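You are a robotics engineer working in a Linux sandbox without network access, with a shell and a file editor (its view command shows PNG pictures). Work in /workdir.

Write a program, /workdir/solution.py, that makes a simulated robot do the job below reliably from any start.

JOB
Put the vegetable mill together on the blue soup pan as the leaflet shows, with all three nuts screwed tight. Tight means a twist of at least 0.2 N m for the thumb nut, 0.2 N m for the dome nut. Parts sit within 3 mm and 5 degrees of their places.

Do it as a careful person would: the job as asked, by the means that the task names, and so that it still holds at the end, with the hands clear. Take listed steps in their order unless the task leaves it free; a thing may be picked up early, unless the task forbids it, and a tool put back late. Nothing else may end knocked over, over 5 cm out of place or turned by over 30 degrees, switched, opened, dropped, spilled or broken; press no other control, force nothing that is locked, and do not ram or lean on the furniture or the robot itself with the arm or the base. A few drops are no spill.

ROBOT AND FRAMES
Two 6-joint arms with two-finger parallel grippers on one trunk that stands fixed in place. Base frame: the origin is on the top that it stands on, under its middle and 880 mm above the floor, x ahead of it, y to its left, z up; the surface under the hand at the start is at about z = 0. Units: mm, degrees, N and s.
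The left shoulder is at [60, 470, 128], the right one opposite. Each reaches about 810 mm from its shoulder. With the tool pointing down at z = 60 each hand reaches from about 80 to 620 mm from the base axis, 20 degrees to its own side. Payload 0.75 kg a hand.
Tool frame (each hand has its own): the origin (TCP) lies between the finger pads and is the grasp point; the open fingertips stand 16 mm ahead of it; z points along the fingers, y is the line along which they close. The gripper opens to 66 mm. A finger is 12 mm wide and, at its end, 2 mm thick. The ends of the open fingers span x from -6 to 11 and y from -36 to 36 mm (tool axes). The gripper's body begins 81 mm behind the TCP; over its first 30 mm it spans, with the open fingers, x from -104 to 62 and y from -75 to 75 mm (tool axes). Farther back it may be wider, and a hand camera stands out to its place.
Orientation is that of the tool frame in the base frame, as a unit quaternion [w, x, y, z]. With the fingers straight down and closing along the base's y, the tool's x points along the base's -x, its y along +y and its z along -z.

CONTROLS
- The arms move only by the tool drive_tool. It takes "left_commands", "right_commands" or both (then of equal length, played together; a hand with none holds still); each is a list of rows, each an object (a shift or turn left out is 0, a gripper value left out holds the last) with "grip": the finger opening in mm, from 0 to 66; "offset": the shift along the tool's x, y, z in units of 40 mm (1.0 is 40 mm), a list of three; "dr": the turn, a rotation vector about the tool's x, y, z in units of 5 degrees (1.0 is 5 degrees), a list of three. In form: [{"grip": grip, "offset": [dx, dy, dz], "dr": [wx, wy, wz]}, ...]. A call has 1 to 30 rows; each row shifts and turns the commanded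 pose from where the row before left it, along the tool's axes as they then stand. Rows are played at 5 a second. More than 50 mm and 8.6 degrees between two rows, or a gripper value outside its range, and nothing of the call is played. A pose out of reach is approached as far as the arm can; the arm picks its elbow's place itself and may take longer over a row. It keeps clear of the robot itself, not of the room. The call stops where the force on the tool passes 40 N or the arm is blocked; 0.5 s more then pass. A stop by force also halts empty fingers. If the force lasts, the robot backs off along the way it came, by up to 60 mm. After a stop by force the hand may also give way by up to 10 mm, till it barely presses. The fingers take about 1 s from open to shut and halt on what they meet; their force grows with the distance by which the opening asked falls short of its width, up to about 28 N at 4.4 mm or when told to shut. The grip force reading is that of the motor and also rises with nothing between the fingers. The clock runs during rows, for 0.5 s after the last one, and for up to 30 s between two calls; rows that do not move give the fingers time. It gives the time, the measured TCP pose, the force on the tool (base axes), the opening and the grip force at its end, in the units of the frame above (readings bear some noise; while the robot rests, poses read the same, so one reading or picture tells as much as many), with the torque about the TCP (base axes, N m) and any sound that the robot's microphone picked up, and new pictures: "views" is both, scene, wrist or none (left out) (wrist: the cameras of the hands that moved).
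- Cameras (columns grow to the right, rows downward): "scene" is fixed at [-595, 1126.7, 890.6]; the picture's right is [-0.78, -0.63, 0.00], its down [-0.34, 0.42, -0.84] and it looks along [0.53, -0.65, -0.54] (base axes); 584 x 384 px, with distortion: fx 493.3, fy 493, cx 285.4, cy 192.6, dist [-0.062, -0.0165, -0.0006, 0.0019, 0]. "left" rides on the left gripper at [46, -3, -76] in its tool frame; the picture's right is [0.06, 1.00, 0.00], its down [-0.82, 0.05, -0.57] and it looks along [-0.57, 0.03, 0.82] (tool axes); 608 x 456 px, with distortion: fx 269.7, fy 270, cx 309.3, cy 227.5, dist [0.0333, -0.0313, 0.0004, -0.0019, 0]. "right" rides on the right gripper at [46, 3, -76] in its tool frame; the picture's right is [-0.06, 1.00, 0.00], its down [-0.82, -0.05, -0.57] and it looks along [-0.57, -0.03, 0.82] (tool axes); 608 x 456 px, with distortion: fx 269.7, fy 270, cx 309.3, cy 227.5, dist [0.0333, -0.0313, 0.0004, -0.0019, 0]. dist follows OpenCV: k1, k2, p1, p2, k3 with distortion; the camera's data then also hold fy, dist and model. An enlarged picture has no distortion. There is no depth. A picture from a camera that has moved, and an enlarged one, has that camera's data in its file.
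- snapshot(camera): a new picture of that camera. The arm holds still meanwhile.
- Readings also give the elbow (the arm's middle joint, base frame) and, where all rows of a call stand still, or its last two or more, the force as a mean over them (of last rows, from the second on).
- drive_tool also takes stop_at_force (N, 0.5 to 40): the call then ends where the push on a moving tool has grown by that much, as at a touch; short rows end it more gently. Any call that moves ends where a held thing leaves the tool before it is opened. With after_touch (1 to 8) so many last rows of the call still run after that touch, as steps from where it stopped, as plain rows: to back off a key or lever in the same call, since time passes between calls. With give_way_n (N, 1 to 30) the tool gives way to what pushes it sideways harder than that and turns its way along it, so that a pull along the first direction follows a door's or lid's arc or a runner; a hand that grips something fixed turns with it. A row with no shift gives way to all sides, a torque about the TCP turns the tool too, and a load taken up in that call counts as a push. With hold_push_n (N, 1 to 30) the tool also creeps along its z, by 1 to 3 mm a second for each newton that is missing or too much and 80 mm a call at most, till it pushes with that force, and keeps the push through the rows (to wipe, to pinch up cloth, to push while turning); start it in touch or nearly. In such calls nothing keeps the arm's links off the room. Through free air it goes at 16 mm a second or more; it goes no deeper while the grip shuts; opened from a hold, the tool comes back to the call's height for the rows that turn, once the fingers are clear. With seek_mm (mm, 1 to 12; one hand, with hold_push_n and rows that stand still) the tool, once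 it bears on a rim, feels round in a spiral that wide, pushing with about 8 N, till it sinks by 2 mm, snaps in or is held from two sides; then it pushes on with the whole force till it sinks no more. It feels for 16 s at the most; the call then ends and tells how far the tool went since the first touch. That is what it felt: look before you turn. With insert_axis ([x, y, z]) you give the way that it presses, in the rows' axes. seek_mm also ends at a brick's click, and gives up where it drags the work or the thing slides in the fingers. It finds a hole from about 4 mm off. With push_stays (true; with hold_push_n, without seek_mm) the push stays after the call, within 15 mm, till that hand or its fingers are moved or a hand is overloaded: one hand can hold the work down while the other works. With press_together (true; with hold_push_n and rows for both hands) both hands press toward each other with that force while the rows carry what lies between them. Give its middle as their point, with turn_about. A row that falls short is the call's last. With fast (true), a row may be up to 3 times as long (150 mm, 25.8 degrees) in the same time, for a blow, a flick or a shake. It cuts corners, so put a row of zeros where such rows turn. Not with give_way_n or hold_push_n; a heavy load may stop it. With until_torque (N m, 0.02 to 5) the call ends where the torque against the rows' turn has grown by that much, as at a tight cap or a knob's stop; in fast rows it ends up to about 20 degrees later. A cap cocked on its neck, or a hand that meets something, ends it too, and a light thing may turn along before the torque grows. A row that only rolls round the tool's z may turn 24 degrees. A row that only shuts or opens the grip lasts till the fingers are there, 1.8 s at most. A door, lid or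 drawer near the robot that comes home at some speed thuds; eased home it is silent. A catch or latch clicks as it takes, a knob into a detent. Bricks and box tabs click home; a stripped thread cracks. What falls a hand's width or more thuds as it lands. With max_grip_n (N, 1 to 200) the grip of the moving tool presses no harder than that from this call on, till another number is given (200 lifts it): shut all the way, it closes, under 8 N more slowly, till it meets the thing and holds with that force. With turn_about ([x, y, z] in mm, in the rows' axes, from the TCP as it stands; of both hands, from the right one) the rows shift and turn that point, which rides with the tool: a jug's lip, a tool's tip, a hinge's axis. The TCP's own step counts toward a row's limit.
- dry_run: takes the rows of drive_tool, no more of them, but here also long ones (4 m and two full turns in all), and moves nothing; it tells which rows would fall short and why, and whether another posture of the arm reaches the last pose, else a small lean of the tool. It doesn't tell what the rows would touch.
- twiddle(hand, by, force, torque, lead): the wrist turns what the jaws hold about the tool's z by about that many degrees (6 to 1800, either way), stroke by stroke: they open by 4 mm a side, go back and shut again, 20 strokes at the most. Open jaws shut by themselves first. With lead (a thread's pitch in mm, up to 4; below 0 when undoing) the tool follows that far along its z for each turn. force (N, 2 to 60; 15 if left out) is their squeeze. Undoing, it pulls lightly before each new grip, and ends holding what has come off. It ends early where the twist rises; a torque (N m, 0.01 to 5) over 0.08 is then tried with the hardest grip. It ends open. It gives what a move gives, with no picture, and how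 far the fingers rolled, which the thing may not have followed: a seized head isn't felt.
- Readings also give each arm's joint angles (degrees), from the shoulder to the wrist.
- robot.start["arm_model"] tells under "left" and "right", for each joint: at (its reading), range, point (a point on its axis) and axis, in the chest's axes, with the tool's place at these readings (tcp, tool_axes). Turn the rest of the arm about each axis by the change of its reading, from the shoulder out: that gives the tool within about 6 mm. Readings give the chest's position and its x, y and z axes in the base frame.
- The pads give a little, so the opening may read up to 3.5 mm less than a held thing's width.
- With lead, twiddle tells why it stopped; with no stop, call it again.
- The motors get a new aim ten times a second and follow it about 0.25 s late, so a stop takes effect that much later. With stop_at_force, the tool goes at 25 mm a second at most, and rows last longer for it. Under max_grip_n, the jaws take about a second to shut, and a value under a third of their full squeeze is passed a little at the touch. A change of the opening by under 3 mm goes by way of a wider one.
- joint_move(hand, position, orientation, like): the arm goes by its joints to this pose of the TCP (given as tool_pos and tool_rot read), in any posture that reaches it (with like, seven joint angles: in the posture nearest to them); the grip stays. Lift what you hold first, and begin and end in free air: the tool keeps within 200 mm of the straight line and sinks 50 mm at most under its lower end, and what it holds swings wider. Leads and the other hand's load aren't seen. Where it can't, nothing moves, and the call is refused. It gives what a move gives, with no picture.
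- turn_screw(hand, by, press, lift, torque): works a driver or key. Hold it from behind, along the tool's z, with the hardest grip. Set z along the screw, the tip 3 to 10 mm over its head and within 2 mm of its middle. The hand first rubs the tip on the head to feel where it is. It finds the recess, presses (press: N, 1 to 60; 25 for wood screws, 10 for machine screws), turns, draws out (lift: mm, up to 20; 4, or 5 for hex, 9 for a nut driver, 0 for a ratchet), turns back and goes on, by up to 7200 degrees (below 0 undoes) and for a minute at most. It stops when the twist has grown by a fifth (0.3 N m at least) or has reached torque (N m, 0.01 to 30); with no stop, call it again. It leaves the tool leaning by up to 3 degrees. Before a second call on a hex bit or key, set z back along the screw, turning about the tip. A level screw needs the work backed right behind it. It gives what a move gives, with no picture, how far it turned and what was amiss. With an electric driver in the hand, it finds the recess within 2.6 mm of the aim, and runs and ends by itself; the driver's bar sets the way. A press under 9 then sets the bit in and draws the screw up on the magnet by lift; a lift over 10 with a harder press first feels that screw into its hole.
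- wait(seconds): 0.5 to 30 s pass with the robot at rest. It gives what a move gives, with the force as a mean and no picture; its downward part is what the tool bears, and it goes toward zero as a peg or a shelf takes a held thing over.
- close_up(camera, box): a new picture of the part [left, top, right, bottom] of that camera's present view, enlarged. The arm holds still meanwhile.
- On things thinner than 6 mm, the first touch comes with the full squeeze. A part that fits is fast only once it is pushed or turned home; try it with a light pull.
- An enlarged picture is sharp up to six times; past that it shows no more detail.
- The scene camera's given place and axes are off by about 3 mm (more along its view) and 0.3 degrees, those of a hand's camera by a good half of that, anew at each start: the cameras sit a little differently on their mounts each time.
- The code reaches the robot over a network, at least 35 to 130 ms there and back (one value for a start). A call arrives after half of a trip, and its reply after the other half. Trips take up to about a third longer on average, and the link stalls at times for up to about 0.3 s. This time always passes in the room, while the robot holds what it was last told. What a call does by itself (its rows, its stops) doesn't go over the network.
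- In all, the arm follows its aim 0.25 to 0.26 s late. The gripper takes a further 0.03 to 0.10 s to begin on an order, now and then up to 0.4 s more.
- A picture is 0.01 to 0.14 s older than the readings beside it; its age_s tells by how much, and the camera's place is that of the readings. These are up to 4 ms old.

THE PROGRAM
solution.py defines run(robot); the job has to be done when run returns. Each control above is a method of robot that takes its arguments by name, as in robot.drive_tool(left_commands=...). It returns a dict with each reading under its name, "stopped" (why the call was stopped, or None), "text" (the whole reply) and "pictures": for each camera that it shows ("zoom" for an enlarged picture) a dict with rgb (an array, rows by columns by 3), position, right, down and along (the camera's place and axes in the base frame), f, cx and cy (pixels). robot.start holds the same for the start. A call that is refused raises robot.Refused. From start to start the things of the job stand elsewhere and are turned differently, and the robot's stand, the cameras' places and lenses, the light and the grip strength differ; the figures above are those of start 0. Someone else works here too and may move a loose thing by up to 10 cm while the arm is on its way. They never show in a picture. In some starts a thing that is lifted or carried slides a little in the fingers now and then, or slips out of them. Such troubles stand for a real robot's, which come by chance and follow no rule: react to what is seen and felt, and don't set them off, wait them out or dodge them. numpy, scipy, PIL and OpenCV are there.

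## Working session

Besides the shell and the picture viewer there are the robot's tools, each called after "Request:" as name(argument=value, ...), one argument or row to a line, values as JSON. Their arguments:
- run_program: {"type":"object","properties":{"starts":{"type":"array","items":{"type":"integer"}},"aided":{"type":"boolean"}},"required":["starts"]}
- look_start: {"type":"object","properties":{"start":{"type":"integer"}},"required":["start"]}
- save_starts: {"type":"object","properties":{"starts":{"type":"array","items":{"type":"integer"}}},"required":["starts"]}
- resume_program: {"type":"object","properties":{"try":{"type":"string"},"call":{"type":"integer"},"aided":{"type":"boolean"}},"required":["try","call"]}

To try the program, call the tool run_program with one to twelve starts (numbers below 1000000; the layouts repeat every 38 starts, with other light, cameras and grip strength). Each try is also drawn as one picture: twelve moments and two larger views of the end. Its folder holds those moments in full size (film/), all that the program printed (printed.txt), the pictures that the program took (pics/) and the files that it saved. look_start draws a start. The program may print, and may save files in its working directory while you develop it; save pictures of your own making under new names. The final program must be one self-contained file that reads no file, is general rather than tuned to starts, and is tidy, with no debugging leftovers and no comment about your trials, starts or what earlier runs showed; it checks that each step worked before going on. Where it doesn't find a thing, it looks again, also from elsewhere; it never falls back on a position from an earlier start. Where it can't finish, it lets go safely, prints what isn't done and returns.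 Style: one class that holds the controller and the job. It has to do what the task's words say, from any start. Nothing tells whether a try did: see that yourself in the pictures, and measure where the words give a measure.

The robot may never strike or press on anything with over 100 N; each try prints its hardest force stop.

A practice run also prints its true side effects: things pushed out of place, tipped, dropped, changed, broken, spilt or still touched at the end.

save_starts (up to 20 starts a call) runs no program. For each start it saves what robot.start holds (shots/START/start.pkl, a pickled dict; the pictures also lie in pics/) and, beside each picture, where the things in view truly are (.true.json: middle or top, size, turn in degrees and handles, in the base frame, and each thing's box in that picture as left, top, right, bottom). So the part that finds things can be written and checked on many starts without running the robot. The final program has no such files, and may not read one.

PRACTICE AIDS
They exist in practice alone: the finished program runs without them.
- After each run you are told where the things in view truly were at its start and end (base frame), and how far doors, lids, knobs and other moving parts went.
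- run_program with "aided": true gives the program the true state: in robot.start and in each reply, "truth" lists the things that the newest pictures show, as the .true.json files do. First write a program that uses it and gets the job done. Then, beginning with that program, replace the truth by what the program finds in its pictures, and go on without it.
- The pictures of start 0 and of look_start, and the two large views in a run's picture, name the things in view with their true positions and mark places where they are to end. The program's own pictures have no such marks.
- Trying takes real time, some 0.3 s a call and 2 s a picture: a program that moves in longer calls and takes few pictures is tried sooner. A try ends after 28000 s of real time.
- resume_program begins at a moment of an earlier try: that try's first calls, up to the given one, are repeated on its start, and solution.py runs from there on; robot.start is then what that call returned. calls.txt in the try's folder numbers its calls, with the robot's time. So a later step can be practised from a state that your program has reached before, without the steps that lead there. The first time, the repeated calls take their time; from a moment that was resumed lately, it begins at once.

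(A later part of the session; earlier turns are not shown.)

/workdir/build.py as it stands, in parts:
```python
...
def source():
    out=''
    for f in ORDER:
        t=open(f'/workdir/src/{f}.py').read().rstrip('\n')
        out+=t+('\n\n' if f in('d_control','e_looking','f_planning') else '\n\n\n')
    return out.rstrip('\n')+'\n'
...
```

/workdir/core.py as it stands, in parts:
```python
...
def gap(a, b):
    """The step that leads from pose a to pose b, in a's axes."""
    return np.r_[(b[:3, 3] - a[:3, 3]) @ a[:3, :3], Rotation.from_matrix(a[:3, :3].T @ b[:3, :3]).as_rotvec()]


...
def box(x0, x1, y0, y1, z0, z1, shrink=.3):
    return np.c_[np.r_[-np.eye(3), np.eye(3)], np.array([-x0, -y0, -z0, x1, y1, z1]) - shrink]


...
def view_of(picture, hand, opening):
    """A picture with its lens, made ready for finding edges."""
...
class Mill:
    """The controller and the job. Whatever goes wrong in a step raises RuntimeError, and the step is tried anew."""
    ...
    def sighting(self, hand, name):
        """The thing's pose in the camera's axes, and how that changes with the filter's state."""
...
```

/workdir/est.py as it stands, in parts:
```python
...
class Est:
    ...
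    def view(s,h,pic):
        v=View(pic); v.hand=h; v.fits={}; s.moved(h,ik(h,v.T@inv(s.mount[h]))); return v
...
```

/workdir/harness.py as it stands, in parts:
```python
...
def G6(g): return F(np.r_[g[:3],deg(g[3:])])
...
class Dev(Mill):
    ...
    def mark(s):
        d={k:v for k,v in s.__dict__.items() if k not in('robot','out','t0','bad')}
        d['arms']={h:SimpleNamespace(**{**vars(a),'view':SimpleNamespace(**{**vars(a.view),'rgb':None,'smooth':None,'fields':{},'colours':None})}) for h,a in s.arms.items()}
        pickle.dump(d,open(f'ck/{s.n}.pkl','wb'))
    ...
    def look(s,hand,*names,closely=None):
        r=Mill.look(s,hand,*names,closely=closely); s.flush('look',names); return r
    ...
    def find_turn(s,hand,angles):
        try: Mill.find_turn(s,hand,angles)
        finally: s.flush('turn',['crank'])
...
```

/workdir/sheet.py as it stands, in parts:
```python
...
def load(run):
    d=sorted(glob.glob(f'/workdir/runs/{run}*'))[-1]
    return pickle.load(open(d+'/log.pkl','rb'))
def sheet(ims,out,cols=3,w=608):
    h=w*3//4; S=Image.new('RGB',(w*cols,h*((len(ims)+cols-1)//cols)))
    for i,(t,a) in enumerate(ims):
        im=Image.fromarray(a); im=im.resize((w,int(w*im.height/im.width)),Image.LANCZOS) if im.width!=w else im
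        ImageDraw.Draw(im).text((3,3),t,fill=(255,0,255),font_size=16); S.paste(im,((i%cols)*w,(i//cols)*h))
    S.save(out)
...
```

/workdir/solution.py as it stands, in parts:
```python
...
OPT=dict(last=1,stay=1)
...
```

```bash
cd /workdir && cat src/g_job.py; cat harness.py build.py
```

```text
    # ------------------------------------------------------------ handling

    def expect(self, hand, *names, closely=None):
        """Look, and give up the step if one of these things is not where it should be."""
        for name in self.look(hand, *names, closely=closely):
            if self.is_loose(name):
                self.forget(name)
            raise RuntimeError(f'the {name} is not where it was')

    def reach(self, hand, name, aim, opening):
        """Bring the open fingers to the pose that aim tells, looking at the thing on the way."""
        arm, planned = self.arms[hand], aim()
        self.withdraw(hand)
        self.grip(hand, opening)
        self.travel(hand, backed(planned, 50))
        for back in (22, 7, 0):
            self.expect(hand, name)
            change = gap(planned, aim())
            if norm(change[:3]) > 15 or deg(norm(change[3:])) > 12:
                raise RuntimeError(f'the {name} has moved')
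            if not back:
                self.fit(arm.view, hand)
            arm.way_out, arm.wide = 45 - back, opening
            self.glide(hand, backed(aim(), back))
        self.settle(hand, aim())

    def close_on(self, hand, name, width):
        self.grip(hand, 0)
        if not self.has(hand, width):
            raise RuntimeError(f'the fingers missed the {name}')

    def has(self, hand, width):
        return max(width / 3, width - 4) < self.arms[hand].opening < width + 4

    def pick(self, hand, name, grasp):
        part, lever = PARTS[name], norm(grasp[:3, 3])
        self.reach(hand, name, lambda: self.pose(name) @ grasp, part.opening)
        self.close_on(hand, name, part.width)
        self.put(name, hand, self.pose(name), spread(1 + lever / 40, 1 + lever / 40, 2, 2))
        self.withdraw(hand)
        self.expect(hand, name)

    def sink(self, hand, goal):
        """Lower the tool to a pose and a little beyond, until something bears it; then ease off."""
        tool, short = self.tool(hand), 0
        while (drop := min(2.5, tool[2, 3] - short - goal[2, 3] + 2)) > .5 and short < 3.2:
            miss = goal[:2, 3] - tool[:2, 3]
            miss *= norm(miss) > .6
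            self.glide(hand, frame(tool[:3, 3] + (*(.5 * miss), -drop), goal[:3, :3]))
            before, tool = tool, self.tool(hand)
            short = .85 * short + drop - (before[2, 3] - tool[2, 3])
            goal = frame((*(-.25 * miss), 0)) @ goal
        if short > 1:
            self.nudge(hand, (0, 0, short))

    def place(self, name, base, seat):
        """Lower a held part onto its seat, given in the frame of its base or of the counter, and let go of it there."""
        hand, (entry, rest) = self.holder(name), (PARTS[name].entry, PARTS[name].rest) if base else (6, 0)
        arm, names = self.arms[hand], [name, base] if base else [name]
        aside = frame((*self.rng.normal(size=2) * min(1, .3 * self.setbacks), 0))

        def above(height):
            return aside @ lifted(self.pose(base) @ seat, height) @ self.pose_in(name, hand)

        self.travel(hand, above(entry + 28))
        for height in (8, 2):
            self.loosen(name, spread(.3, .3, .5, .5))
            self.expect(hand, *names, closely=self.pose(name)[:3, 3] if base and height == 2 and name != 'bowl' else None)
            self.settle(hand, above(entry + height), 1.5 if height == 8 or not base else .6)
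        self.sink(hand, above(rest))
        arm.way_out = max(20, above(entry + 20)[2, 3] - self.tool(hand)[2, 3])
        if base:
            self.touched(name, base)
            self.expect(hand, name)
            if not self.seated(name):
                raise RuntimeError(f'the {name} does not go home')
        self.grip(hand, arm.wide)
        self.put(name, base, self.pose(name), spread(1.5, 1.5, 2, 2))
        self.touched(base)
        arm.way_out = 45
        self.withdraw(hand)
        self.expect(hand, name)

    def touched(self, *names):
        """Things that were touched may have shifted a little, and so may all that bears them."""
        doubts = {'pan': (.15, 0, 0, .1), 'bowl': (.7, .1, .1, .5), 'disc': (.3, .1, .1, 0), 'paddle': (.3, .3, .7, 2)}
        for name in {each for name in names for each in self.bearers(name)} - set(SHOULDER):
            self.loosen(name, spread(*doubts.get(name, (.5, .7, 1, 1))))

    def off_seat(self, name):
        """The nearest seat of a part, and the step from there to where it is."""
        part = PARTS[name]
        misses = [(seat, gap(seat, self.pose_in(part.on, name))) for seat in part.seats]
        return min(misses, key=lambda entry: norm(entry[1][:2]) + abs(deg(entry[1][5])))

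    def seated(self, name):
        part, miss = PARTS[name], self.off_seat(name)[1]
        offs = norm(miss[:2]), deg(norm(miss[3:5])), abs(deg(miss[5]))
        return -3 < miss[2] < part.rest + 2.5 and all(off < most for off, most in zip(offs, part.play))

    def slide(self, name, goal, by, grasps, width, opening):
        """Shift a thing, gripped by this part of it, to a pose on what bears it, without lifting it."""
        base = self.things[name].on
        _, hand, grasp, _ = self.best_way(by, [(0, self.pose(base) @ goal @ self.pose_in(name, by))], grasps, opening, 10)
        if hand is None:
            raise RuntimeError(f'no hand can shift the {name}')
        self.reach(hand, by, lambda: self.pose(by) @ grasp, opening)
        self.close_on(hand, by, width)
        for _ in range(4):
            self.loosen(name, spread(1.5, .3, .3, 1.5))
            self.expect(hand, name)
            before, move = self.tool(hand), level(self.pose(base) @ goal) @ inv(level(self.pose(name)))
            miss = gap(goal, self.pose_in(base, name))
            if norm(miss[:2]) < .7 and abs(deg(miss[5])) < .7 or base is None and norm(miss[:2]) < 3:
                break
            self.glide(hand, move @ before, 4)
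            self.moved(name, level(self.tool(hand) @ inv(before) @ self.pose(name)) @ inv(level(self.pose(name))))
        self.touched(name)
        self.withdraw(hand)
        self.expect(hand, name)

    # ------------------------------------------------------------ nuts and crank

    def round_nut(self, hand, name):
        """The pose of the tool at the start of a stroke."""
        return plumb(hand, carry(self.pose(name), (0, 0, 21.5)), -STROKE)

    def turned(self, name, angle, doubt, lead=0):
        """Note that a part was turned clockwise by about that angle."""
        pose = self.pose(name)
        self.moved(name, pose @ upright(z=-lead * angle / 360, yaw=-angle) @ inv(pose))
        self.loosen(name, spread(.3, .5, .5, doubt))

    def screw(self, hand, name):
        """Run a nut down, stroke by stroke, until it takes a good deal more twist than it has to."""
        arm, idle = self.arms[hand], [.06]
        self.reach(hand, name, lambda: self.round_nut(hand, name), 38)
        for _ in range(14):
            self.close_on(hand, name, PARTS[name].width)
            start, tight = deg(arm.joints[5]), False
            if self.roll(hand, STROKE - self.wrist_angle(hand), 11.5, until_torque=.12):
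                tight = self.tighten(hand, np.median(idle) + .3)
            else:
                idle.append(arm.twist)
            self.grip(hand, 38)
            self.turned(name, deg(arm.joints[5]) - start, 10, lead=not tight)
            self.touched(PARTS[name].on)
            if not tight:
                self.roll(hand, -STROKE - self.wrist_angle(hand))
            self.expect(hand, name, 'bowl')
            if not self.seated(name):
                self.done.remove(name)
                raise RuntimeError(f'the {name} has left its thread')
            if tight and self.off_seat(name)[1][2] < 2.5:
                return self.withdraw(hand)
            if tight or norm(self.off_seat('bowl')[1][:2]) > 5:
                break
            self.settle(hand, self.round_nut(hand, name), 1)
        raise RuntimeError(f'the {name} does not go down')

    def tighten(self, hand, twist):
        """Turn on in small steps until the twist stands this high; then let the wrist ease back."""
        arm, reached = self.arms[hand], 0
        while reached < 2 and self.wrist_angle(hand) < STROKE + 4:
            self.roll(hand, 2 if reached else 4, rest=2)
            reached = reached + 1 if arm.twist > twist else 0
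        for _ in range(8):
            if arm.twist > .15:
                self.roll(hand, -3)
        return reached == 2

    def find_turn(self, hand, angles):
        """See by which of these angles the paddle and its crank have turned."""
        view, before, best = self.picture(hand), self.beliefs(), (2 * FITS, None)
        for angle in angles:
            self.turned('paddle', angle, 8)
            best = max(best, (self.fit(view, 'crank', 25) + self.fit(view, 'paddle'), self.beliefs()),
                       key=lambda option: option[0])
            self.believe(before)
        if best[1] is None:
            raise RuntimeError('the crank is not to be seen')
        self.believe(best[1])

    def spin(self, yaw, within):
        """Turn the crank to this yaw by its dome nut: clockwise, so that the nut only gets tighter."""
        for _ in range(12):
            angle = (yaw_of(self.pose('crank')) - yaw + within) % 360 - within
            if angle < within:
                return
            hand, angle = self.turner(self.pose('dome')[:3, 3])[1], min(angle, 2 * STROKE)
            self.reach(hand, 'dome', lambda: self.round_nut(hand, 'dome'), 38)
            self.close_on(hand, 'dome', PARTS['dome'].width)
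            self.roll(hand, angle, 8, until_torque=.25)
            self.touched('dome')
            self.withdraw(hand)
            self.find_turn(hand, np.arange(angle, -15, -15))
        raise RuntimeError('the crank does not turn')

    def hold_crank(self):
        """Set the second hand's fingers on either side of the knob, so that the paddle cannot turn with the nut."""
        def options(yaws):
            return self.knob_hold(self.pose('paddle')[:3, 3], yaws, self.obstacles('crank'))

        least, _, yaw, _ = options(range(0, 360, 10))
        if options([yaw_of(self.pose('crank'))])[0] > least + 3:
            self.spin(yaw, 6)
        cost, hand, _, grasp = options([yaw_of(self.pose('crank'))])
        if cost == np.inf:
            raise RuntimeError('no hand reaches the knob')
        self.reach(hand, 'crank', lambda: upright(*self.pose('paddle')[:3, 3], yaw_of(self.pose('crank'))) @ grasp, 56)
        self.grip(hand, 27)
        self.arms[hand].parked = True

    # ------------------------------------------------------------ the steps of the job

    def get_bearings(self):
        for hand, arm in self.arms.items():
            self.follow(hand, through([arm.joints, raised(hand, arm.joints, 325)], 40))
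        self.find(*LOOKS)
        self.need('board', 'pan', 'bowl')

    def bring_pan_near(self):
        """Draw the empty pan a little way if the hands could not do all the work where it stands."""
        self.need('pan')
        pan = self.pose('pan')
        self.pan_home = pan[:3, 3] if self.pan_home is None else self.pan_home
        goals = [pan] + [frame(self.pan_home + rz(rad(way))[:, 0] * distance, pan[:3, :3])
                         for distance in (15, 30, 43) for way in range(0, 360, 20)]
        _, goal = cheapest([(min(self.ease_of(goal @ seat) for seat in PARTS['bowl'].seats)
                             + (goal is not pan) * 4 + norm(goal[:3, 3] - pan[:3, 3]) / 20, goal)
                            for goal, room in zip(goals, self.room_at('pan', goals)) if room > 7 or goal is pan])
        if goal is not pan:
            way = np.arctan2(*gap(pan, goal)[1::-1])
            sides = {angle: 3 * abs(np.sin(rad(angle) - way)) - np.cos(rad(angle) - way) + 1
                     for angle in range(0, 360, 10) if abs(wrapped(angle, 180)) >= 30}
            self.slide('pan', goal, 'pan', on_wall(85, 80, 0, sides), 4.5, 34)

    def install(self, name):
        """Bring a part to its seat; where one hand cannot, by way of a free place on the counter."""
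        part = PARTS[name]
        for _ in range(8):
            self.need(name, part.on)
            if self.seated(name) and not self.holder(name):
                if self.things[name].on is None:
                    self.put(name, part.on, self.pose(name), spread(1, 1, 1, 1))
                self.done += [name] * (name not in self.done)
                return
            hand, grasp, base, seat = self.next_move(name)
            if not self.holder(name):
                self.pick(hand, name, grasp)
            self.place(name, base, inv(self.pose(base)) @ seat)
        raise RuntimeError(f'the {name} does not stay on its seat')

    def fasten(self, name):
        self.install(name)
        if norm(self.off_seat('bowl')[1][:2]) > 4:
            self.centre_bowl()
        if name == 'dome':
            self.hold_crank()
        self.screw(self.turner(self.pose(name)[:3, 3])[1], name)
        self.free_hands()

    def align_crank(self):
        self.spin(yaw_of(self.pose('bowl')), 3)

    def centre_bowl(self):
        """See from the sides how the bowl sits on the pan, and shift it by its bar until it sits true."""
        for _ in range(5):
            points = carry(self.pose('pan'), np.r_[circle(86, 6, 40), circle(88, 45, 40), circle(115, 69, 4, span=(-8, 8)),
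                                                   circle(115, 69, 4, span=(172, 188))])
            weights = np.ones(len(points))
            for _ in range(3):
                self.look(self.view_more(points, weights), 'bowl', 'pan', closely=carry(self.pose('pan'), (0, 0, 85)))
            seat, miss = self.off_seat('bowl')
            if norm(miss[:2]) < 1.4 and abs(deg(miss[5])) < 2:
                return
            self.slide('bowl', seat, 'bar', BESIDE_HUB, PARTS['bar'].width, PARTS['bar'].opening)
        raise RuntimeError('the bowl does not sit true on the pan')

    def free_hands(self):
        """Draw both hands out of the work; a part that has left the fingers has to be found anew."""
        for hand, arm in sorted(self.arms.items(), key=lambda entry: entry[1].parked):
            load = self.load(hand)
            if load and not self.has(hand, PARTS[load].width):
                self.forget(load)
            self.withdraw(hand)

    def attempt(self, action, *arguments):
        for self.setbacks in range(8):
            try:
                self.free_hands()
                return action(*arguments)
            except RuntimeError as trouble:
                print(f'Setback: {trouble}.')
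        raise RuntimeError('too many setbacks')

    def steps(self):
        return [('look round', self.get_bearings), ('bring the pan within reach', self.bring_pan_near),
                *[(f'put the {name} in place', self.install, name) for name in ('bowl', 'disc', 'paddle', 'spring', 'bar')],
                *[(f'screw thumb {name} tight', self.fasten, name) for name in NUTS],
                ('put the crank in place', self.install, 'crank'), ('screw the dome nut tight', self.fasten, 'dome'),
                ('turn the crank along the bar', self.align_crank), ('centre the bowl', self.centre_bowl)]

    def leave(self):
        """Put down whatever is still held, and take both hands away."""
        for hand in SHOULDER:
            if name := self.load(hand):
                seat = self.best_way(name, self.free_places(name, [hand]), (), PARTS[name].opening, 10)[3]
                if seat is not None:
                    self.place(name, None, seat)
        for hand in sorted(SHOULDER, key=lambda hand: self.arms[hand].parked):
            self.park(hand)

    def work(self):
        steps = self.steps()
        try:
            while steps:
                self.attempt(*steps[0][1:])
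                steps.pop(0)
        except RuntimeError:
            print('Not done: ' + '; '.join(step[0] for step in steps) + '.')
        try:
            self.attempt(self.leave)
        except RuntimeError:
            print('Not done: take the hands away.')


def run(robot):
    Mill(robot).work()
import os,pickle,sys,time,traceback
from PIL import Image
NAMES={'vegetable mill leaflet':'leaflet','enamel soup pan':'pan','sieve disc':'disc','cross bar':'bar','mill parts board':'board','mill bowl':'bowl','mill paddle':'paddle','thumb nut':'nut','dome nut':'dome','mill spring':'spring','mill crank':'crank'}
def truth_pose(x):
    R=rz(rad(x['yaw'])); p=np.array([*x['centre'][:2],x['foot_top_z'][0]]); n=NAMES[x['name']]
    p=p+R@{'bowl':[0,44.3,0],'crank':[-33.3,0,0],'leaflet':[0,-96,0]}.get(n,[0,0,0])
    return frame(p,R@rz(np.pi/2) if n=='board' else R)
def F(v,d=1): return '('+' '.join(f'{x:.{d}f}' for x in np.ravel(v))+')'
def G6(g): return F(np.r_[g[:3],deg(g[3:])])
class Stop(Exception): pass
class Dev(Mill):
    def __init__(s,robot):
        s.n=0; s.base=0; s.first=0; s.truth=[]; s.out=open('out.txt','w'); os.makedirs('o',exist_ok=True); os.makedirs('ck',exist_ok=True); s.t0=time.process_time(); s.bad=[]; s.clock=0
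        if OPT.get('ck'):
            s.__dict__.update(pickle.load(open('/workdir/'+OPT['ck'],'rb'))); s.robot=robot
            for a in s.arms.values(): a.view.rgb=a.view.smooth=None
            s.take_readings(robot.start)
        else: Mill.__init__(s,robot)
    def say(s,*a): print(s.n,*a,file=s.out,flush=True)
    def mark(s):
        d={k:v for k,v in s.__dict__.items() if k not in('robot','out','t0','bad')}
        d['arms']={h:SimpleNamespace(**{**vars(a),'view':SimpleNamespace(**{**vars(a.view),'rgb':None,'smooth':None,'fields':{},'colours':None})}) for h,a in s.arms.items()}
        pickle.dump(d,open(f'ck/{s.n}.pkl','wb'))
    def steps(s): return Mill.steps(s)[s.first:OPT.get('last',99)]
    def attempt(s,action,*args):
        names=[x[1:] for x in Mill.steps(s)]
        if (action,*args) in names: s.first=names.index((action,*args))
        elif OPT.get('stay'): return
        def logged(*a):
            s.mark(); s.say('STEP',action.__name__,*a,'try',s.setbacks,'clock',round(s.clock),'cpu',round(time.process_time()-s.t0))
            try: action(*a)
            except RuntimeError as e:
                s.say('TROUBLE',e,'@',[f.name for f in traceback.extract_tb(e.__traceback__)][1:]); s.bad.append(str(e))
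                if len(s.bad)>OPT.get('bad',99): raise Stop
                raise
        return Mill.attempt(s,logged,*args)
    def call(s,control,**k):
        try: r=Mill.call(s,control,**k)
        except RuntimeError as e: s.say('REFUSED',control,e.__cause__); raise
        s.n+=1; s.clock=r.get('clock',s.clock); s.reply=r if False else None
        if 'truth' in r and r.get('pictures'): s.truth=r['truth']
        extra=[l for l in r.get('text','').split('\n') if l and not l.startswith(('left_','right_','chest','clock')) and 'picture' not in l]
        if control in('drive_tool','joint_move') and (r.get('stopped') or any(w in l for l in extra for w in('sound','hear','reach','crack','thud'))): s.say('  TEXT',' | '.join(extra)[:260])
        for h in SHOULDER:
            if h+'_contact_force' in r: s.__dict__['f_'+h]=np.array(r[h+'_contact_force'])
        return r
    def picture(s,hand,at=None,times=3):
        v=Mill.picture(s,hand,at,times); v.n=s.n; s.views=getattr(s,'views',[])+[v]; return v
    def flush(s,tag,names=()):
        for v in s.__dict__.pop('views',[]):
            im=np.clip(v.rgb,0,255).astype('u1').copy()
            for m in s.things:
                if m in s.covered() and m not in names: continue
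                P=inv(s.eye(v.hand))@s.pose(m); X=s.outline(v,m)(P)
                for u in pixels(v,carry(P,X[:,:3])).round().astype(int): im[u[1],u[0]]=(0,255,0) if v.fits.get(m,0)>=FITS else (255,0,255)
            Image.fromarray(im).save(f'o/{v.n:04}.jpg',quality=92,subsampling=0)
            s.say(' ',tag,v.n,v.hand[0],' '.join(f"{'*'*(m in names)}{m.replace(' ','')[:4]}:{q*100:.0f}" for m,q in v.fits.items()))
        for m in names:
            if m in s.things: s.cmp(m)
    def true(s,m):
        T=[(norm(truth_pose(x)[:3,3]-s.pose(m)[:3,3]),truth_pose(x),x) for x in s.truth if NAMES.get(x['name'])==m.rstrip(' 12')]
        return min(T,key=lambda t:t[0])[1:] if T else (None,None)
    def cmp(s,m):
        O,x=s.true(m)
        if O is not None:
            E=s.pose(m); s.say('     cmp',m,'est-true',F(E[:3,3]-O[:3,3]),'yaw %.0f'%wrapped(yaw_of(E)-yaw_of(O),180)*(len(LOOKS[m].yaws)>1),'tilt %.1f/%s'%(deg(np.arccos(min(1,E[2,2]))),x['tilt']),'true',F(O[:3,3],0),x['yaw'])
    def look(s,hand,*names,closely=None):
        r=Mill.look(s,hand,*names,closely=closely); s.flush('look',names); return r
    def survey(s,hand,wanted):
        had=set(s.things); Mill.survey(s,hand,wanted); s.flush('survey',[m for m in s.things if m not in had])
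    def find_turn(s,hand,angles):
        try: Mill.find_turn(s,hand,angles)
        finally: s.flush('turn',['crank'])
    def route(s,hand,goal):
        t=time.process_time(); p=Mill.route(s,hand,goal); s.say('  route',hand[0],F(goal[:3,3],0),'z',[int(forward(hand,q)[2,3]) for q in p],'q',F(deg(p[-1]),0),'%.1fs'%(time.process_time()-t)); return p
    def best_way(s,name,*a,**k):
        b=Mill.best_way(s,name,*a,**k); s.say('  way',name,'%.1f'%b[0],b[1],*([F(b[2][:3,3],0),'lean %.0f'%deg(np.arccos(min(1,-b[2][2,2]))),F(b[3][:3,3],0)] if b[1] else [])); return b
    def off(s,hand,T):
        A=s.tool(hand); return G6(np.r_[A[:3,3]-T[:3,3],Rotation.from_matrix(A[:3,:3]@T[:3,:3].T).as_rotvec()])
    def settle(s,hand,tool,within=.7):
        n=s.n; Mill.settle(s,hand,tool,within); s.say('  settle',s.n-n,s.off(hand,tool))
    def close_on(s,hand,name,width):
        try: Mill.close_on(s,hand,name,width)
        finally: s.say('  closed',name,s.arms[hand].opening)
    def pick(s,hand,name,grasp):
        Mill.pick(s,hand,name,grasp); s.say('  INHAND',name,G6(gap(inv(grasp),s.pose_in(hand,name))))
    def sink(s,hand,goal):
        s.trace=[]; Mill.sink(s,hand,goal); s.say('  SINK',s.off(hand,goal),' '.join('%.1f/%.0f'%(z-goal[2,3],f) for z,f in s.trace[-9:])); s.trace=None
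    def glide(s,hand,tool,*a,**k):
        Mill.glide(s,hand,tool,*a,**k)
        if getattr(s,'trace',None) is not None: s.trace.append((s.tool(hand)[2,3],s.__dict__['f_'+hand][2]))
    def seated(s,name):
        r=Mill.seated(s,name); g=s.off_seat(name)[1]
        if norm(g[:3])<60: s.say('  seated',name,r,G6(g))
        return r
    def roll(s,hand,angle,*a,**k):
        r=Mill.roll(s,hand,angle,*a,**k)
        if angle>-20: s.say('  roll %.0f'%angle,'stop'*r,'q %.0f'%deg(s.arms[hand].joints[5]),'twist %.2f'%s.arms[hand].twist)
        return r
    def slide(s,name,goal,*a):
        s.say('  SLIDE',name,G6(gap(goal,s.pose_in(s.things[name].on,name)))); Mill.slide(s,name,goal,*a); s.say('  SLID',name,G6(gap(goal,s.pose_in(s.things[name].on,name))))
def run(robot):
    m=Dev(robot)
    try: m.work()
    except Stop: pass
    except Exception: m.say(traceback.format_exc()); print(traceback.format_exc()[-400:])
    m.say('END clock',round(m.clock),'cpu',round(time.process_time()-m.t0),*[f'\n   {n} {G6(m.off_seat(n)[1])}' for n in m.done if n in m.things])
import sys
ORDER=('a_geometry','b_shapes','c_vision','c2_parts','d_control','e_looking','f_planning','g_job')
def source():
    out=''
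    for f in ORDER:
        t=open(f'/workdir/src/{f}.py').read().rstrip('\n')
        out+=t+('\n\n' if f in('d_control','e_looking','f_planning') else '\n\n\n')
    return out.rstrip('\n')+'\n'
if __name__=='__main__':
    s=source(); open('/workdir/core.py','w').write(s)
    if len(sys.argv)>1 and sys.argv[1]=='final': open('/workdir/solution.py','w').write(s)
    else: open('/workdir/solution.py','w').write(s+'\n\nOPT=dict('+','.join(sys.argv[1:])+')\n'+open('/workdir/harness.py').read())
```

```bash
cd /workdir && head -24 runs/030_start12/out.txt | cut -c1-200; ls runs/030_start12 runs/030_start12/o; cat sheet.py; cat shots/12/pics/*scene.true.json | python3 -c "
import json,sys
for x in json.load(sys.stdin): print(x['name'],x['centre'],x['yaw'],x.get('tilt'),x['foot_top_z'])" 2>/dev/null || ls shots/12 shots/12/pics
```

```text
0 STEP get_bearings try 0 clock 0 cpu 0
3   route r (180 -400 326) z [323, 323, 327, 327] q (30 -37 103 0 114 30) 0.0s
4   route l (150 187 320) z [322, 322, 320, 320] q (-64 -8 83 -13 108 -80) 0.0s
11   survey 6 l *disc:116 bowl:17 boar:17 padd:19 leaf:26 *cran:101 *nut1:118
11   survey 7 l *cran:0
11   survey 8 l dome:15
11   survey 9 l spri:0
11   survey 10 l *nut1:0
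11   survey 11 l nut2:19
11      cmp disc est-true (15.6 10.8 -4.2)  tilt 0.1/0 true (288 -80 9) 90.0
11      cmp crank est-true (17.1 14.6 -0.4) yaw 1 tilt 1.1/0 true (300 -238 9) -180.0
11      cmp nut 1 est-true (15.3 12.2 1.7)  tilt 0.3/0 true (175 -134 0) 106.0
12   route l (211 459 320) z [325, 325, 318, 318] q (20 -36 106 -21 114 -89) 0.0s
15   survey 14 l *bowl:94 boar:15 padd:21 leaf:21
15   survey 15 l spri:0
15      cmp bowl est-true (3.6 0.1 -0.0) yaw 0 tilt 0.3/0 true (383 369 0) -171.0
16   route l (180 400 326) z [318, 318, 324, 324] q (-31 -36 103 -1 116 -31) 0.0s
17   route r (113 -183 320) z [327, 327, 320, 320] q (68 -8 83 18 110 76) 0.0s
22   survey 19 r disc:88 *bar:110 *boar:94 *padd:99 leaf:0 *dome:110 *spri:96
22   survey 20 r cran:12
22   survey 21 r *dome:29
22   survey 22 r *spri:0
22      cmp bar est-true (12.2 -6.1 -4.6) yaw 1 tilt 1.2/0 true (360 -183 21) 0.0
22      cmp board est-true (9.5 -6.0 0.1) yaw 0 tilt 0.1/0 true (360 -138 0) -90.0
runs/030_start12:
calls.txt
ck
film
film.png
o
out.txt
pics
printed.txt
solution.py

runs/030_start12/o:
0006.jpg
0007.jpg
0008.jpg
0009.jpg
0010.jpg
0011.jpg
0014.jpg
0015.jpg
0019.jpg
0020.jpg
0021.jpg
0022.jpg
0025.jpg
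0026.jpg
0027.jpg
0028.jpg
0032.jpg
0033.jpg
0037.jpg
0038.jpg
0039.jpg
0040.jpg
0041.jpg
0045.jpg
0046.jpg
0047.jpg
0048.jpg
0052.jpg
0053.jpg
0056.jpg
0057.jpg
0060.jpg
0061.jpg
0062.jpg
0067.jpg
0068.jpg
0069.jpg
0074.jpg
0078.jpg
0079.jpg
0082.jpg
0083.jpg
0084.jpg
0085.jpg
import pickle,sys,glob
from PIL import Image, ImageDraw
def load(run):
    d=sorted(glob.glob(f'/workdir/runs/{run}*'))[-1]
    return pickle.load(open(d+'/log.pkl','rb'))
def sheet(ims,out,cols=3,w=608):
    h=w*3//4; S=Image.new('RGB',(w*cols,h*((len(ims)+cols-1)//cols)))
    for i,(t,a) in enumerate(ims):
        im=Image.fromarray(a); im=im.resize((w,int(w*im.height/im.width)),Image.LANCZOS) if im.width!=w else im
        ImageDraw.Draw(im).text((3,3),t,fill=(255,0,255),font_size=16); S.paste(im,((i%cols)*w,(i//cols)*h))
    S.save(out)
if __name__=='__main__':
    L=load(sys.argv[1]); a,b=int(sys.argv[2]),int(sys.argv[3]); cols=int(sys.argv[4]); w=int(sys.argv[5])
    ims=[(f'{n}{c[0]}',p['rgb']) for n,(name,k,r) in enumerate(L) for c,p in r.get('pictures',{}).items() if a<=n<=b and (len(sys.argv)<7 or c[0] in sys.argv[6])]
    print(len(ims)); sheet(ims,'/workdir/v/s1.png',cols,w)
shots/12:
pics
start.pkl

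shots/12/pics:
000_left.json
000_left.png
000_left.true.json
000_right.json
000_right.png
000_right.true.json
000_scene.json
000_scene.png
000_scene.true.json
```

```bash
cd /workdir && cat > os.py.tmp <<'E'
E
rm os.py.tmp; cat > osh.py <<'E'
import sys,glob,numpy as np
from PIL import Image
from sheet import sheet
d=sorted(glob.glob(f'/workdir/runs/{sys.argv[1]}*'))[-1]
ns=[int(x) for x in sys.argv[2].split(',')]
cols=int(sys.argv[3]) if len(sys.argv)>3 else min(3,len(ns)); w=int(sys.argv[4]) if len(sys.argv)>4 else 608
sheet([(str(n),np.array(Image.open(f'{d}/o/{n:04}.jpg'))) for n in ns],'/workdir/v/s1.png',cols,w)
E
python3 osh.py 030_start12 6,19,25,37,60,82
```

```text
(no output)
```

View /workdir/v/s1.png

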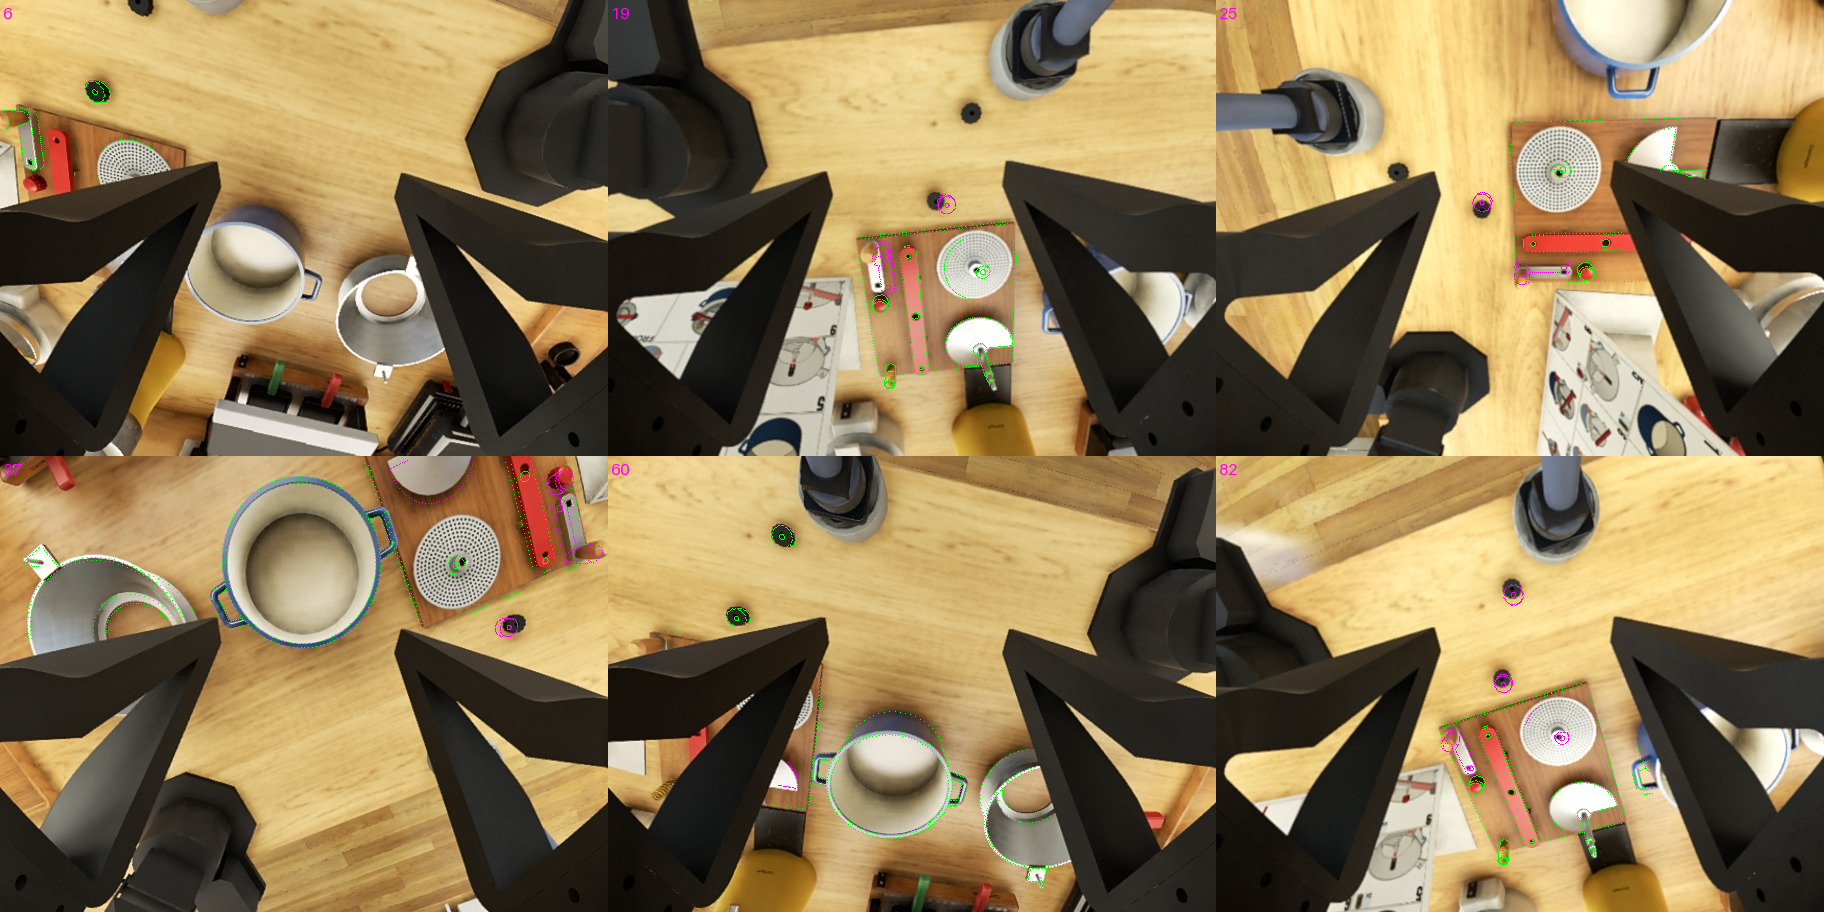

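```bash
cd /workdir && cat t_sur.py; ls runs/030_start12/pics | head; cat runs/030_start12/pics/$(ls runs/030_start12/pics | grep json | head -1); head -25 runs/030_start12/calls.txt | cut -c1-150
```

```text
import os; os.environ['OMP_NUM_THREADS']='1'
import pickle,sys,time,glob
exec(''.join(open(f'/workdir/src/{f}.py').read() for f in('a_geometry','b_shapes','c_vision','d_control','e_looking')))
cv2.setNumThreads(1)

CAL={st:(vs,est) for st,vs,est in pickle.load(open('/tmp/cal.pkl','rb'))}
class Replay:
    class Refused(Exception): pass
    def snapshot(s,camera): return s.now
    def close_up(s,camera,box):
        p=s.now['pictures'][camera]; v=view_of(p,camera); k=608/(box[2]-box[0]); K=np.r_[np.c_[np.diag(v.focal),v.centre],[[0,0,1]]]
        c=(v.centre-box[:2]+.5)*k-.5; N=np.array([[p['f']*k,0,c[0]],[0,p['f']*k,c[1]],[0,0,1]])
        m=cv2.initUndistortRectifyMap(K,np.array(v.lens,float),None,N,(608,456),cv2.CV_32FC1)
        q={x:p[x] for x in('position','right','down','along')}; q.update(rgb=cv2.remap(p['rgb'],*m,cv2.INTER_CUBIC),f=p['f']*k,cx=c[0],cy=c[1]); return {'pictures':{'zoom':q}}
ST=[]
class T(Mill):
    def anchor(s,hand,name,pose,middle,stand): s.tried=pose; s.eye0=s.eye(hand); Mill.anchor(s,hand,name,pose,middle,stand); s.flag=True
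    def fit(s,view,name,least=10):
        if view is not s.arms[view.hand].view: view=s.arms[view.hand].view
        q=Mill.fit(s,view,name,least)
        if getattr(s,'flag',0):
            s.flag=False; O=s.trueT@inv(s.eye(view.hand))@s.pose(name)
            ok=any(norm(O[:2,3]-Q[:2,3])<14 and (len(LOOKS[name].yaws)==1 or abs(wrapped(yaw_of(O)-yaw_of(Q),LOOKS[name].period))<10) for m,Q in s.est.items() if m[:3]==name[:3] and (m[:3]!='bo' ) and m.rstrip('12')==name.rstrip(' 12'))
            sc=s.agreement(s.arms[view.hand].view,name)
            if q>0 and s.trust: ST.append((name.rstrip(' 12'),ok,sc,q,s.tag))
        return q
PP=[0]; _p=proposals
def proposals(*a): PP[0]=_p(*a); return PP[0]
for st in map(int,sys.argv[1:]):
    L=pickle.load(open(f'runs/029_start{st}/log.pkl','rb')); R=Replay(); R.start=L[0][2]; m=T(R); vs,m.est=CAL[st]; t=time.time(); s=''
    for d in vs:
        m.take_readings([l[2] for l in L[:d['n']+1] if 'left_tool_pos' in l[2]][-1]); R.now=L[d['n']][2]; m.trueT=d['T']; m.tag=f"{st}/{d['n']}"; m.trust=not(st==5 and d['hand']=='right'); m.survey(d['hand'],list(LOOKS)); f=[q for q in m.arms[d['hand']].view.fits.values()]
        if os.environ.get('V'): print(d['n'],d['hand'],{k:round(float(q),2) for k,q in m.arms[d['hand']].view.fits.items() if q>.4},(m.eye(d['hand'])[:3,3]-d['T'][:3,3]).round(),{k:tuple(int(x) for x in m.pose(k)[:3,3]) for k in m.things if k in('disc','nut 1','nut 2','board')})
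        s+=f'{sum(q>=FITS for q in f)}/{len(f)} '
    B=m.est['board']@inv(m.pose('board')) if 'board' in m.things else np.eye(4)
    if abs(yaw_of(B))>90: B=m.est['board']@upright(yaw=180)@inv(m.pose('board'))
    err={n:min((norm((B@m.pose(n)-Q)[:3,3]),abs(wrapped(yaw_of(B@m.pose(n))-yaw_of(Q),LOOKS[n].period))*(len(LOOKS[n].yaws)>1)) for k,Q in m.est.items() if k.rstrip('12')==n.rstrip(' 12')) for n in m.things}
    print(st,'%.0fs'%(time.time()-t),s,'missing',[n for n in LOOKS if n not in m.things],'off',{n:(round(e[0]),round(e[1])) for n,e in err.items() if e[0]>3 or e[1]>3},flush=True)
pickle.dump(ST,open(f'/tmp/st{sys.argv[1]}.pkl','wb'))
000_left.json
000_left.png
000_right.json
000_right.png
000_scene.json
000_scene.png
007_left.json
007_left.png
008_zoom.json
008_zoom.png
{"position": [305.2, 50.0, 310.1], "right": [-0.0592, 0.9982, 0.0103], "down": [0.8214, 0.0427, 0.5687], "along": [0.5672, 0.0421, -0.8225], "f": 269.7, "cx": 309.3, "cy": 227.5, "fy": 270.0, "dist": [0.0333, -0.0313, 0.0004, -0.0019, 0], "model": "radial", "age_s": 0.043}1 1.5 s drive_tool
2 2.8 s drive_tool
3 4.0 s drive_tool
4 6.8 s drive_tool
5 9.3 s drive_tool
6 9.6 s snapshot
7 11.7 s close_up
8 12.0 s close_up
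9 12.3 s close_up
10 12.5 s close_up
11 12.8 s close_up
12 14.2 s drive_tool
13 18.9 s drive_tool
14 19.0 s snapshot
15 20.7 s close_up
16 22.0 s drive_tool
17 25.6 s drive_tool
18 28.2 s drive_tool
19 28.2 s snapshot
20 28.7 s close_up
21 30.6 s close_up
22 30.9 s close_up
23 32.3 s drive_tool
24 35.2 s drive_tool
25 35.3 s snapshot
```

```bash
cd /workdir && df -h . | tail -1 && python3 - <<'E'
import re
h=open('harness.py').read()
h=h.replace("os.makedirs('ck',exist_ok=True);","os.makedirs('ck',exist_ok=True); os.makedirs('r',exist_ok=True);")
h=h.replace("    def mark(s):\n","    def mark(s,folder='ck'):\n").replace("pickle.dump(d,open(f'ck/{s.n}.pkl','wb'))","pickle.dump(d,open(f'{folder}/{s.n}.pkl','wb'))")
h=h.replace("s.n+=1; s.clock=r.get('clock',s.clock); s.reply=r if False else None","s.n+=1; s.clock=r.get('clock',s.clock)\n        if r.get('pictures'): pickle.dump((control,k,{c:{**p,'rgb':cv2.imencode('.png',p['rgb'],[cv2.IMWRITE_PNG_COMPRESSION,1])[1]} for c,p in r['pictures'].items()},r.get('truth')),open(f'r/p{s.n}.pkl','wb'))")
h=h.replace("        r=Mill.look(s,hand,*names,closely=closely);","        s.job=('look',(hand,*names),dict(closely=closely)); s.mark('r'); r=Mill.look(s,hand,*names,closely=closely);")
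h=h.replace("        had=set(s.things); Mill.survey","        s.job=('survey',(hand,list(wanted)),{}); s.mark('r'); had=set(s.things); Mill.survey")
h=h.replace("        try: Mill.find_turn(s,hand,angles)","        s.job=('find_turn',(hand,angles),{}); s.mark('r')\n        try: Mill.find_turn(s,hand,angles)")
h=h.replace("if k not in('robot','out','t0','bad')}","if k not in('robot','out','t0','bad','views')}")
open('harness.py','w').write(h)
E
cat > rp.py <<'E'
"""offline replay of one look: m=load(run,n) ; m.again()"""
import os; os.environ['OMP_NUM_THREADS']='1'
import sys,glob,pickle,build
exec(build.source()); OPT={}
exec(open('/workdir/harness.py').read()); cv2.setNumThreads(1)
class Replay:
    class Refused(Exception): pass
    def __init__(s,d,n): s.d,s.n=d,n
    def get(s,n):
        f=f'{s.d}/r/p{n}.pkl'
        if not os.path.exists(f): return None
        c,k,P,t=pickle.load(open(f,'rb')); return c,k,{'pictures':{c:{**p,'rgb':cv2.imdecode(p['rgb'],1)} for c,p in P.items()},**({'truth':t} if t else {})}
    def snapshot(s,camera): s.now=s.get(s.n)[2]; return s.now
    def close_up(s,camera,box):
        n=s.n+1
        while (g:=s.get(n)) and g[0]=='close_up':
            if np.abs(np.array(g[1]['box'])-box).max()<20: return g[2]
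            n+=1
        p=s.now['pictures'][camera]; v=view_of(p,camera,66); k=608/(box[2]-box[0]); K=np.r_[np.c_[np.diag(v.focal),v.centre],[[0,0,1]]]
        c=(v.centre-box[:2]+.5)*k-.5; N=np.array([[p['f']*k,0,c[0]],[0,p['f']*k,c[1]],[0,0,1]])
        m=cv2.initUndistortRectifyMap(K,np.array(v.lens,float),None,N,(608,456),cv2.CV_32FC1)
        q={x:p[x] for x in('position','right','down','along')}; q.update(rgb=cv2.remap(p['rgb'],*m,cv2.INTER_CUBIC),f=p['f']*k,cx=c[0],cy=c[1]); return {'pictures':{'zoom':q}}
def rundir(run): return sorted(glob.glob(f'/workdir/runs/{run}*'))[-1]
def marks(run): return sorted(int(os.path.basename(f)[:-4])+1 for f in glob.glob(rundir(run)+'/r/[0-9]*.pkl'))
def load(run,n,cls=None):
    d=rundir(run); cls=cls or Dev; m=cls.__new__(cls); m.__dict__.update(pickle.load(open(f'{d}/r/{n-1}.pkl','rb')))
    os.makedirs('/tmp/rp/o',exist_ok=True); os.makedirs('/tmp/rp/r',exist_ok=True); os.chdir('/tmp/rp'); m.robot=Replay(d,n); m.out=sys.stdout; m.bad=[]; m.t0=0
    m.again=lambda: getattr(m,m.job[0])(*m.job[1],**m.job[2]); m.mark=lambda *a:None
    return m
class Loud(Dev):
    def fit(s,view,name,least=10):
        P,J=s.sighting(view.hand,name); sd=np.sqrt(np.diag(J@s.covariance@J.T)); q=Dev.fit(s,view,name,least)
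        print('      fit',name,'%.2f'%q,'sd',G6(sd),'moved',G6(gap(P,s.sighting(view.hand,name)[0]))); return q
    def agreement(s,view,name):
        a=Dev.agreement(s,view,name); print('      agree',name,'%.2f'%a); return a
if __name__=='__main__':
    for n in sys.argv[2].split(','):
        print(load(sys.argv[1],int(n),Loud if len(sys.argv)>3 else Dev).again())
E
python3 build.py bad=3
```

```text
/dev/vda        252G  3.0G   79G   4% /
```

Request:
run_program(
  starts=[0,12],
  aided=true,
)

```text
start 0: the program ran to its end; ended at 198 s after 181 calls; force stops 0; side effects: mill sieve is still touched; picture: runs/031_start0/film.png
truly, at the start (base frame, mm): enamel soup pan middle [360.0, 220.0, 43.0], turned -90.0 degrees; mill bowl middle [313.0, 549.0, 47.0], turned -154.0 degrees; sieve disc middle [288.0, 20.0, 18.0], turned 90.0 degrees; mill paddle middle [432.0, 20.0, 62.0], turned 90.0 degrees; mill spring middle [475.0, -138.0, 29.0], turned 90.0 degrees; cross bar middle [360.0, -83.0, 25.0], turned 0.0 degrees; mill crank middle [88.0, -71.0, 25.0], turned -55.0 degrees; thumb nut middle [428.0, -138.0, 17.0], turned 90.0 degrees; thumb nut middle [380.0, -138.0, 17.0], turned 90.0 degrees; dome nut middle [242.0, -132.0, 19.0], turned -36.0 degrees; mill parts board middle [360.0, -38.0, 13.0], turned -90.0 degrees; switch middle [552.0, -232.0, 22.0], turned to -7.0 degrees (shut -7.0, open 7.0); vegetable mill leaflet middle [322.0, -421.0, 133.0], turned -96.0 degrees; lid middle [669.0, -220.0, 120.0], turned to -0.0 degrees (shut 0.0, open 88.0); switch middle [614.0, 242.0, 20.0], turned to -7.0 degrees (shut -7.0, open 7.0); reamer middle [670.0, 40.0, 171.0], turned to 0.0 degrees (shut 0.0, open 90.0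)
truly, at the end (base frame, mm): enamel soup pan middle [360.0, 220.0, 43.0], turned -90.0 degrees; mill bowl middle [317.0, 220.0, 120.0], turned -92.0 degrees; sieve disc middle [362.0, 217.0, 101.0], turned 127.0 degrees; mill paddle middle [432.0, 20.0, 62.0], turned 90.0 degrees; mill spring middle [475.0, -138.0, 29.0], turned 90.0 degrees; cross bar middle [360.0, -83.0, 25.0], turned 0.0 degrees; mill crank middle [88.0, -71.0, 25.0], turned -55.0 degrees; thumb nut middle [428.0, -138.0, 17.0], turned 90.0 degrees; thumb nut middle [380.0, -138.0, 17.0], turned 90.0 degrees; dome nut middle [242.0, -132.0, 19.0], turned -36.0 degrees; switch middle [614.0, 242.0, 20.0], turned to -7.0 degrees (shut -7.0, open 7.0); mill parts board middle [360.0, -38.0, 13.0], turned -90.0 degrees; vegetable mill leaflet middle [322.0, -421.0, 133.0], turned -96.0 degrees; raclette pan middle [644.0, 314.0, 47.0], turned -90.0 degrees; reamer middle [670.0, 40.0, 171.0], turned to 0.0 degrees (shut 0.0, open 90.0); citrus press middle [641.0, 40.0, 108.0], turned -90.0 degrees
truly, parts that move: switch turns from -7 (shut) to 7 (open) degrees: -7 at the start, -7 to -7 on the way, -7 at the end; lid turns from 0 (shut) to 88 (open) degrees: -0 at the start, -0 to -0 on the way, -0 at the end; switch turns from -7 (shut) to 7 (open) degrees: -7 at the start, -7 to -7 on the way, -7 at the end; reamer turns from 0 (shut) to 90 (open) degrees: 0 at the start, 0 to 0 on the way, 0 at the end; switch turns from -7 (shut) to 7 (open) degrees: -7 at the start, -7 to -7 on the way, -7 at the end; arm turns from 80 (shut) to 0 (open) degrees: 79.9 at the start, 79.9 to 79.9 on the way, 79.9 at the end; lever turns from 0 (shut) to 85 (open) degrees: 0.1 at the start, 0.1 to 0.1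 on the way, 0.1 at the end; sandwich press switch turns from -7 (shut) to 7 (open) degrees: -7 at the start, -7 to -7 on the way, -7 at the end
Setback: the bowl does not go home.
Setback: the disc does not go home.
Setback: the disc does not go home.

start 12: the program ran to its end; ended at 246 s after 164 calls; force stops 0; side effects: mill paddle is still touched; picture: runs/031_start12/film.png
truly, at the start (base frame, mm): enamel soup pan middle [360.0, 120.0, 43.0], turned -90.0 degrees; mill bowl middle [376.0, 413.0, 47.0], turned -171.0 degrees; sieve disc middle [288.0, -80.0, 18.0], turned 90.0 degrees; mill paddle middle [432.0, -80.0, 62.0], turned 90.0 degrees; mill spring middle [475.0, -238.0, 29.0], turned 90.0 degrees; cross bar middle [360.0, -183.0, 25.0], turned 0.0 degrees; mill crank middle [267.0, -238.0, 34.0], turned -180.0 degrees; thumb nut middle [175.0, -134.0, 8.0], turned 106.0 degrees; thumb nut middle [60.0, -77.0, 8.0], turned 101.0 degrees; dome nut middle [336.0, -238.0, 19.0], turned 90.0 degrees; vegetable mill leaflet middle [367.0, -498.0, 133.0], turned -95.0 degrees; mill parts board middle [360.0, -138.0, 13.0], turned -90.0 degrees; lid middle [669.0, -320.0, 120.0], turned to -0.0 degrees (shut 0.0, open 88.0); reamer middle [670.0, -60.0, 171.0], turned to 0.0 degrees (shut 0.0, open 90.0); egg cooker middle [664.0, -320.0, 37.0], turned -90.0 degrees; switch middle [614.0, 142.0, 20.0], turned to -7.0 degrees (shut -7.0, open 7.0)
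truly, at the end (base frame, mm): enamel soup pan middle [296.0, 133.0, 43.0], turned -94.0 degrees; mill bowl middle [340.0, 131.0, 120.0], turned 87.0 degrees; sieve disc middle [297.0, 133.0, 85.0], turned 144.0 degrees; mill paddle middle [298.0, 133.0, 170.0], turned 100.0 degrees; cross bar middle [360.0, -183.0, 25.0], turned 0.0 degrees; mill crank middle [267.0, -238.0, 34.0], turned 180.0 degrees; thumb nut middle [175.0, -134.0, 8.0], turned 106.0 degrees; thumb nut middle [60.0, -77.0, 8.0], turned 101.0 degrees; dome nut middle [336.0, -238.0, 19.0], turned 90.0 degrees; vegetable mill leaflet middle [367.0, -498.0, 133.0], turned -95.0 degrees; mill parts board middle [360.0, -138.0, 13.0], turned -90.0 degrees; switch middle [614.0, 142.0, 20.0], turned to -7.0 degrees (shut -7.0, open 7.0); third upper bench drawer from the left middle [163.0, -67.0, -126.0], slid to 0.0 (shut 0.0, open 405.0); raclette pan middle [644.0, 214.0, 47.0], turned -90.0 degrees; second upper bench drawer from the left middle [163.0, 367.0, -126.0], slid to 0.0 (shut 0.0, open 405.0); reamer middle [670.0, -60.0, 171.0], turned to 0.0 degrees (shut 0.0, open 90.0)
truly, parts that move: lid turns from 0 (shut) to 88 (open) degrees: -0 at the start, -0 to -0 on the way, -0 at the end; reamer turns from 0 (shut) to 90 (open) degrees: 0 at the start, 0 to 0 on the way, 0 at the end; switch turns from -7 (shut) to 7 (open) degrees: -7 at the start, -7 to -7 on the way, -7 at the end; arm turns from 80 (shut) to 0 (open) degrees: 79.9 at the start, 79.9 to 79.9 on the way, 79.9 at the end; lever turns from 0 (shut) to 85 (open) degrees: 0.1 at the start, 0.1 to 0.1 on the way, 0.1 at the end; sandwich press switch turns from -7 (shut) to 7 (open) degrees: -7 at the start, -7 to -7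 on the way, -7 at the end; second upper bench drawer from the left slides from 0 (shut) to 405 (open) mm: 0 at the start, 0 to 0 on the way, 0 at the end; third upper bench drawer from the left slides from 0 (shut) to 405 (open) mm: 0 at the start, 0 to 0 on the way, 0 at the end
Setback: the pan is not where it was.
Setback: the disc has moved.
Setback: the paddle is not where it was.
```

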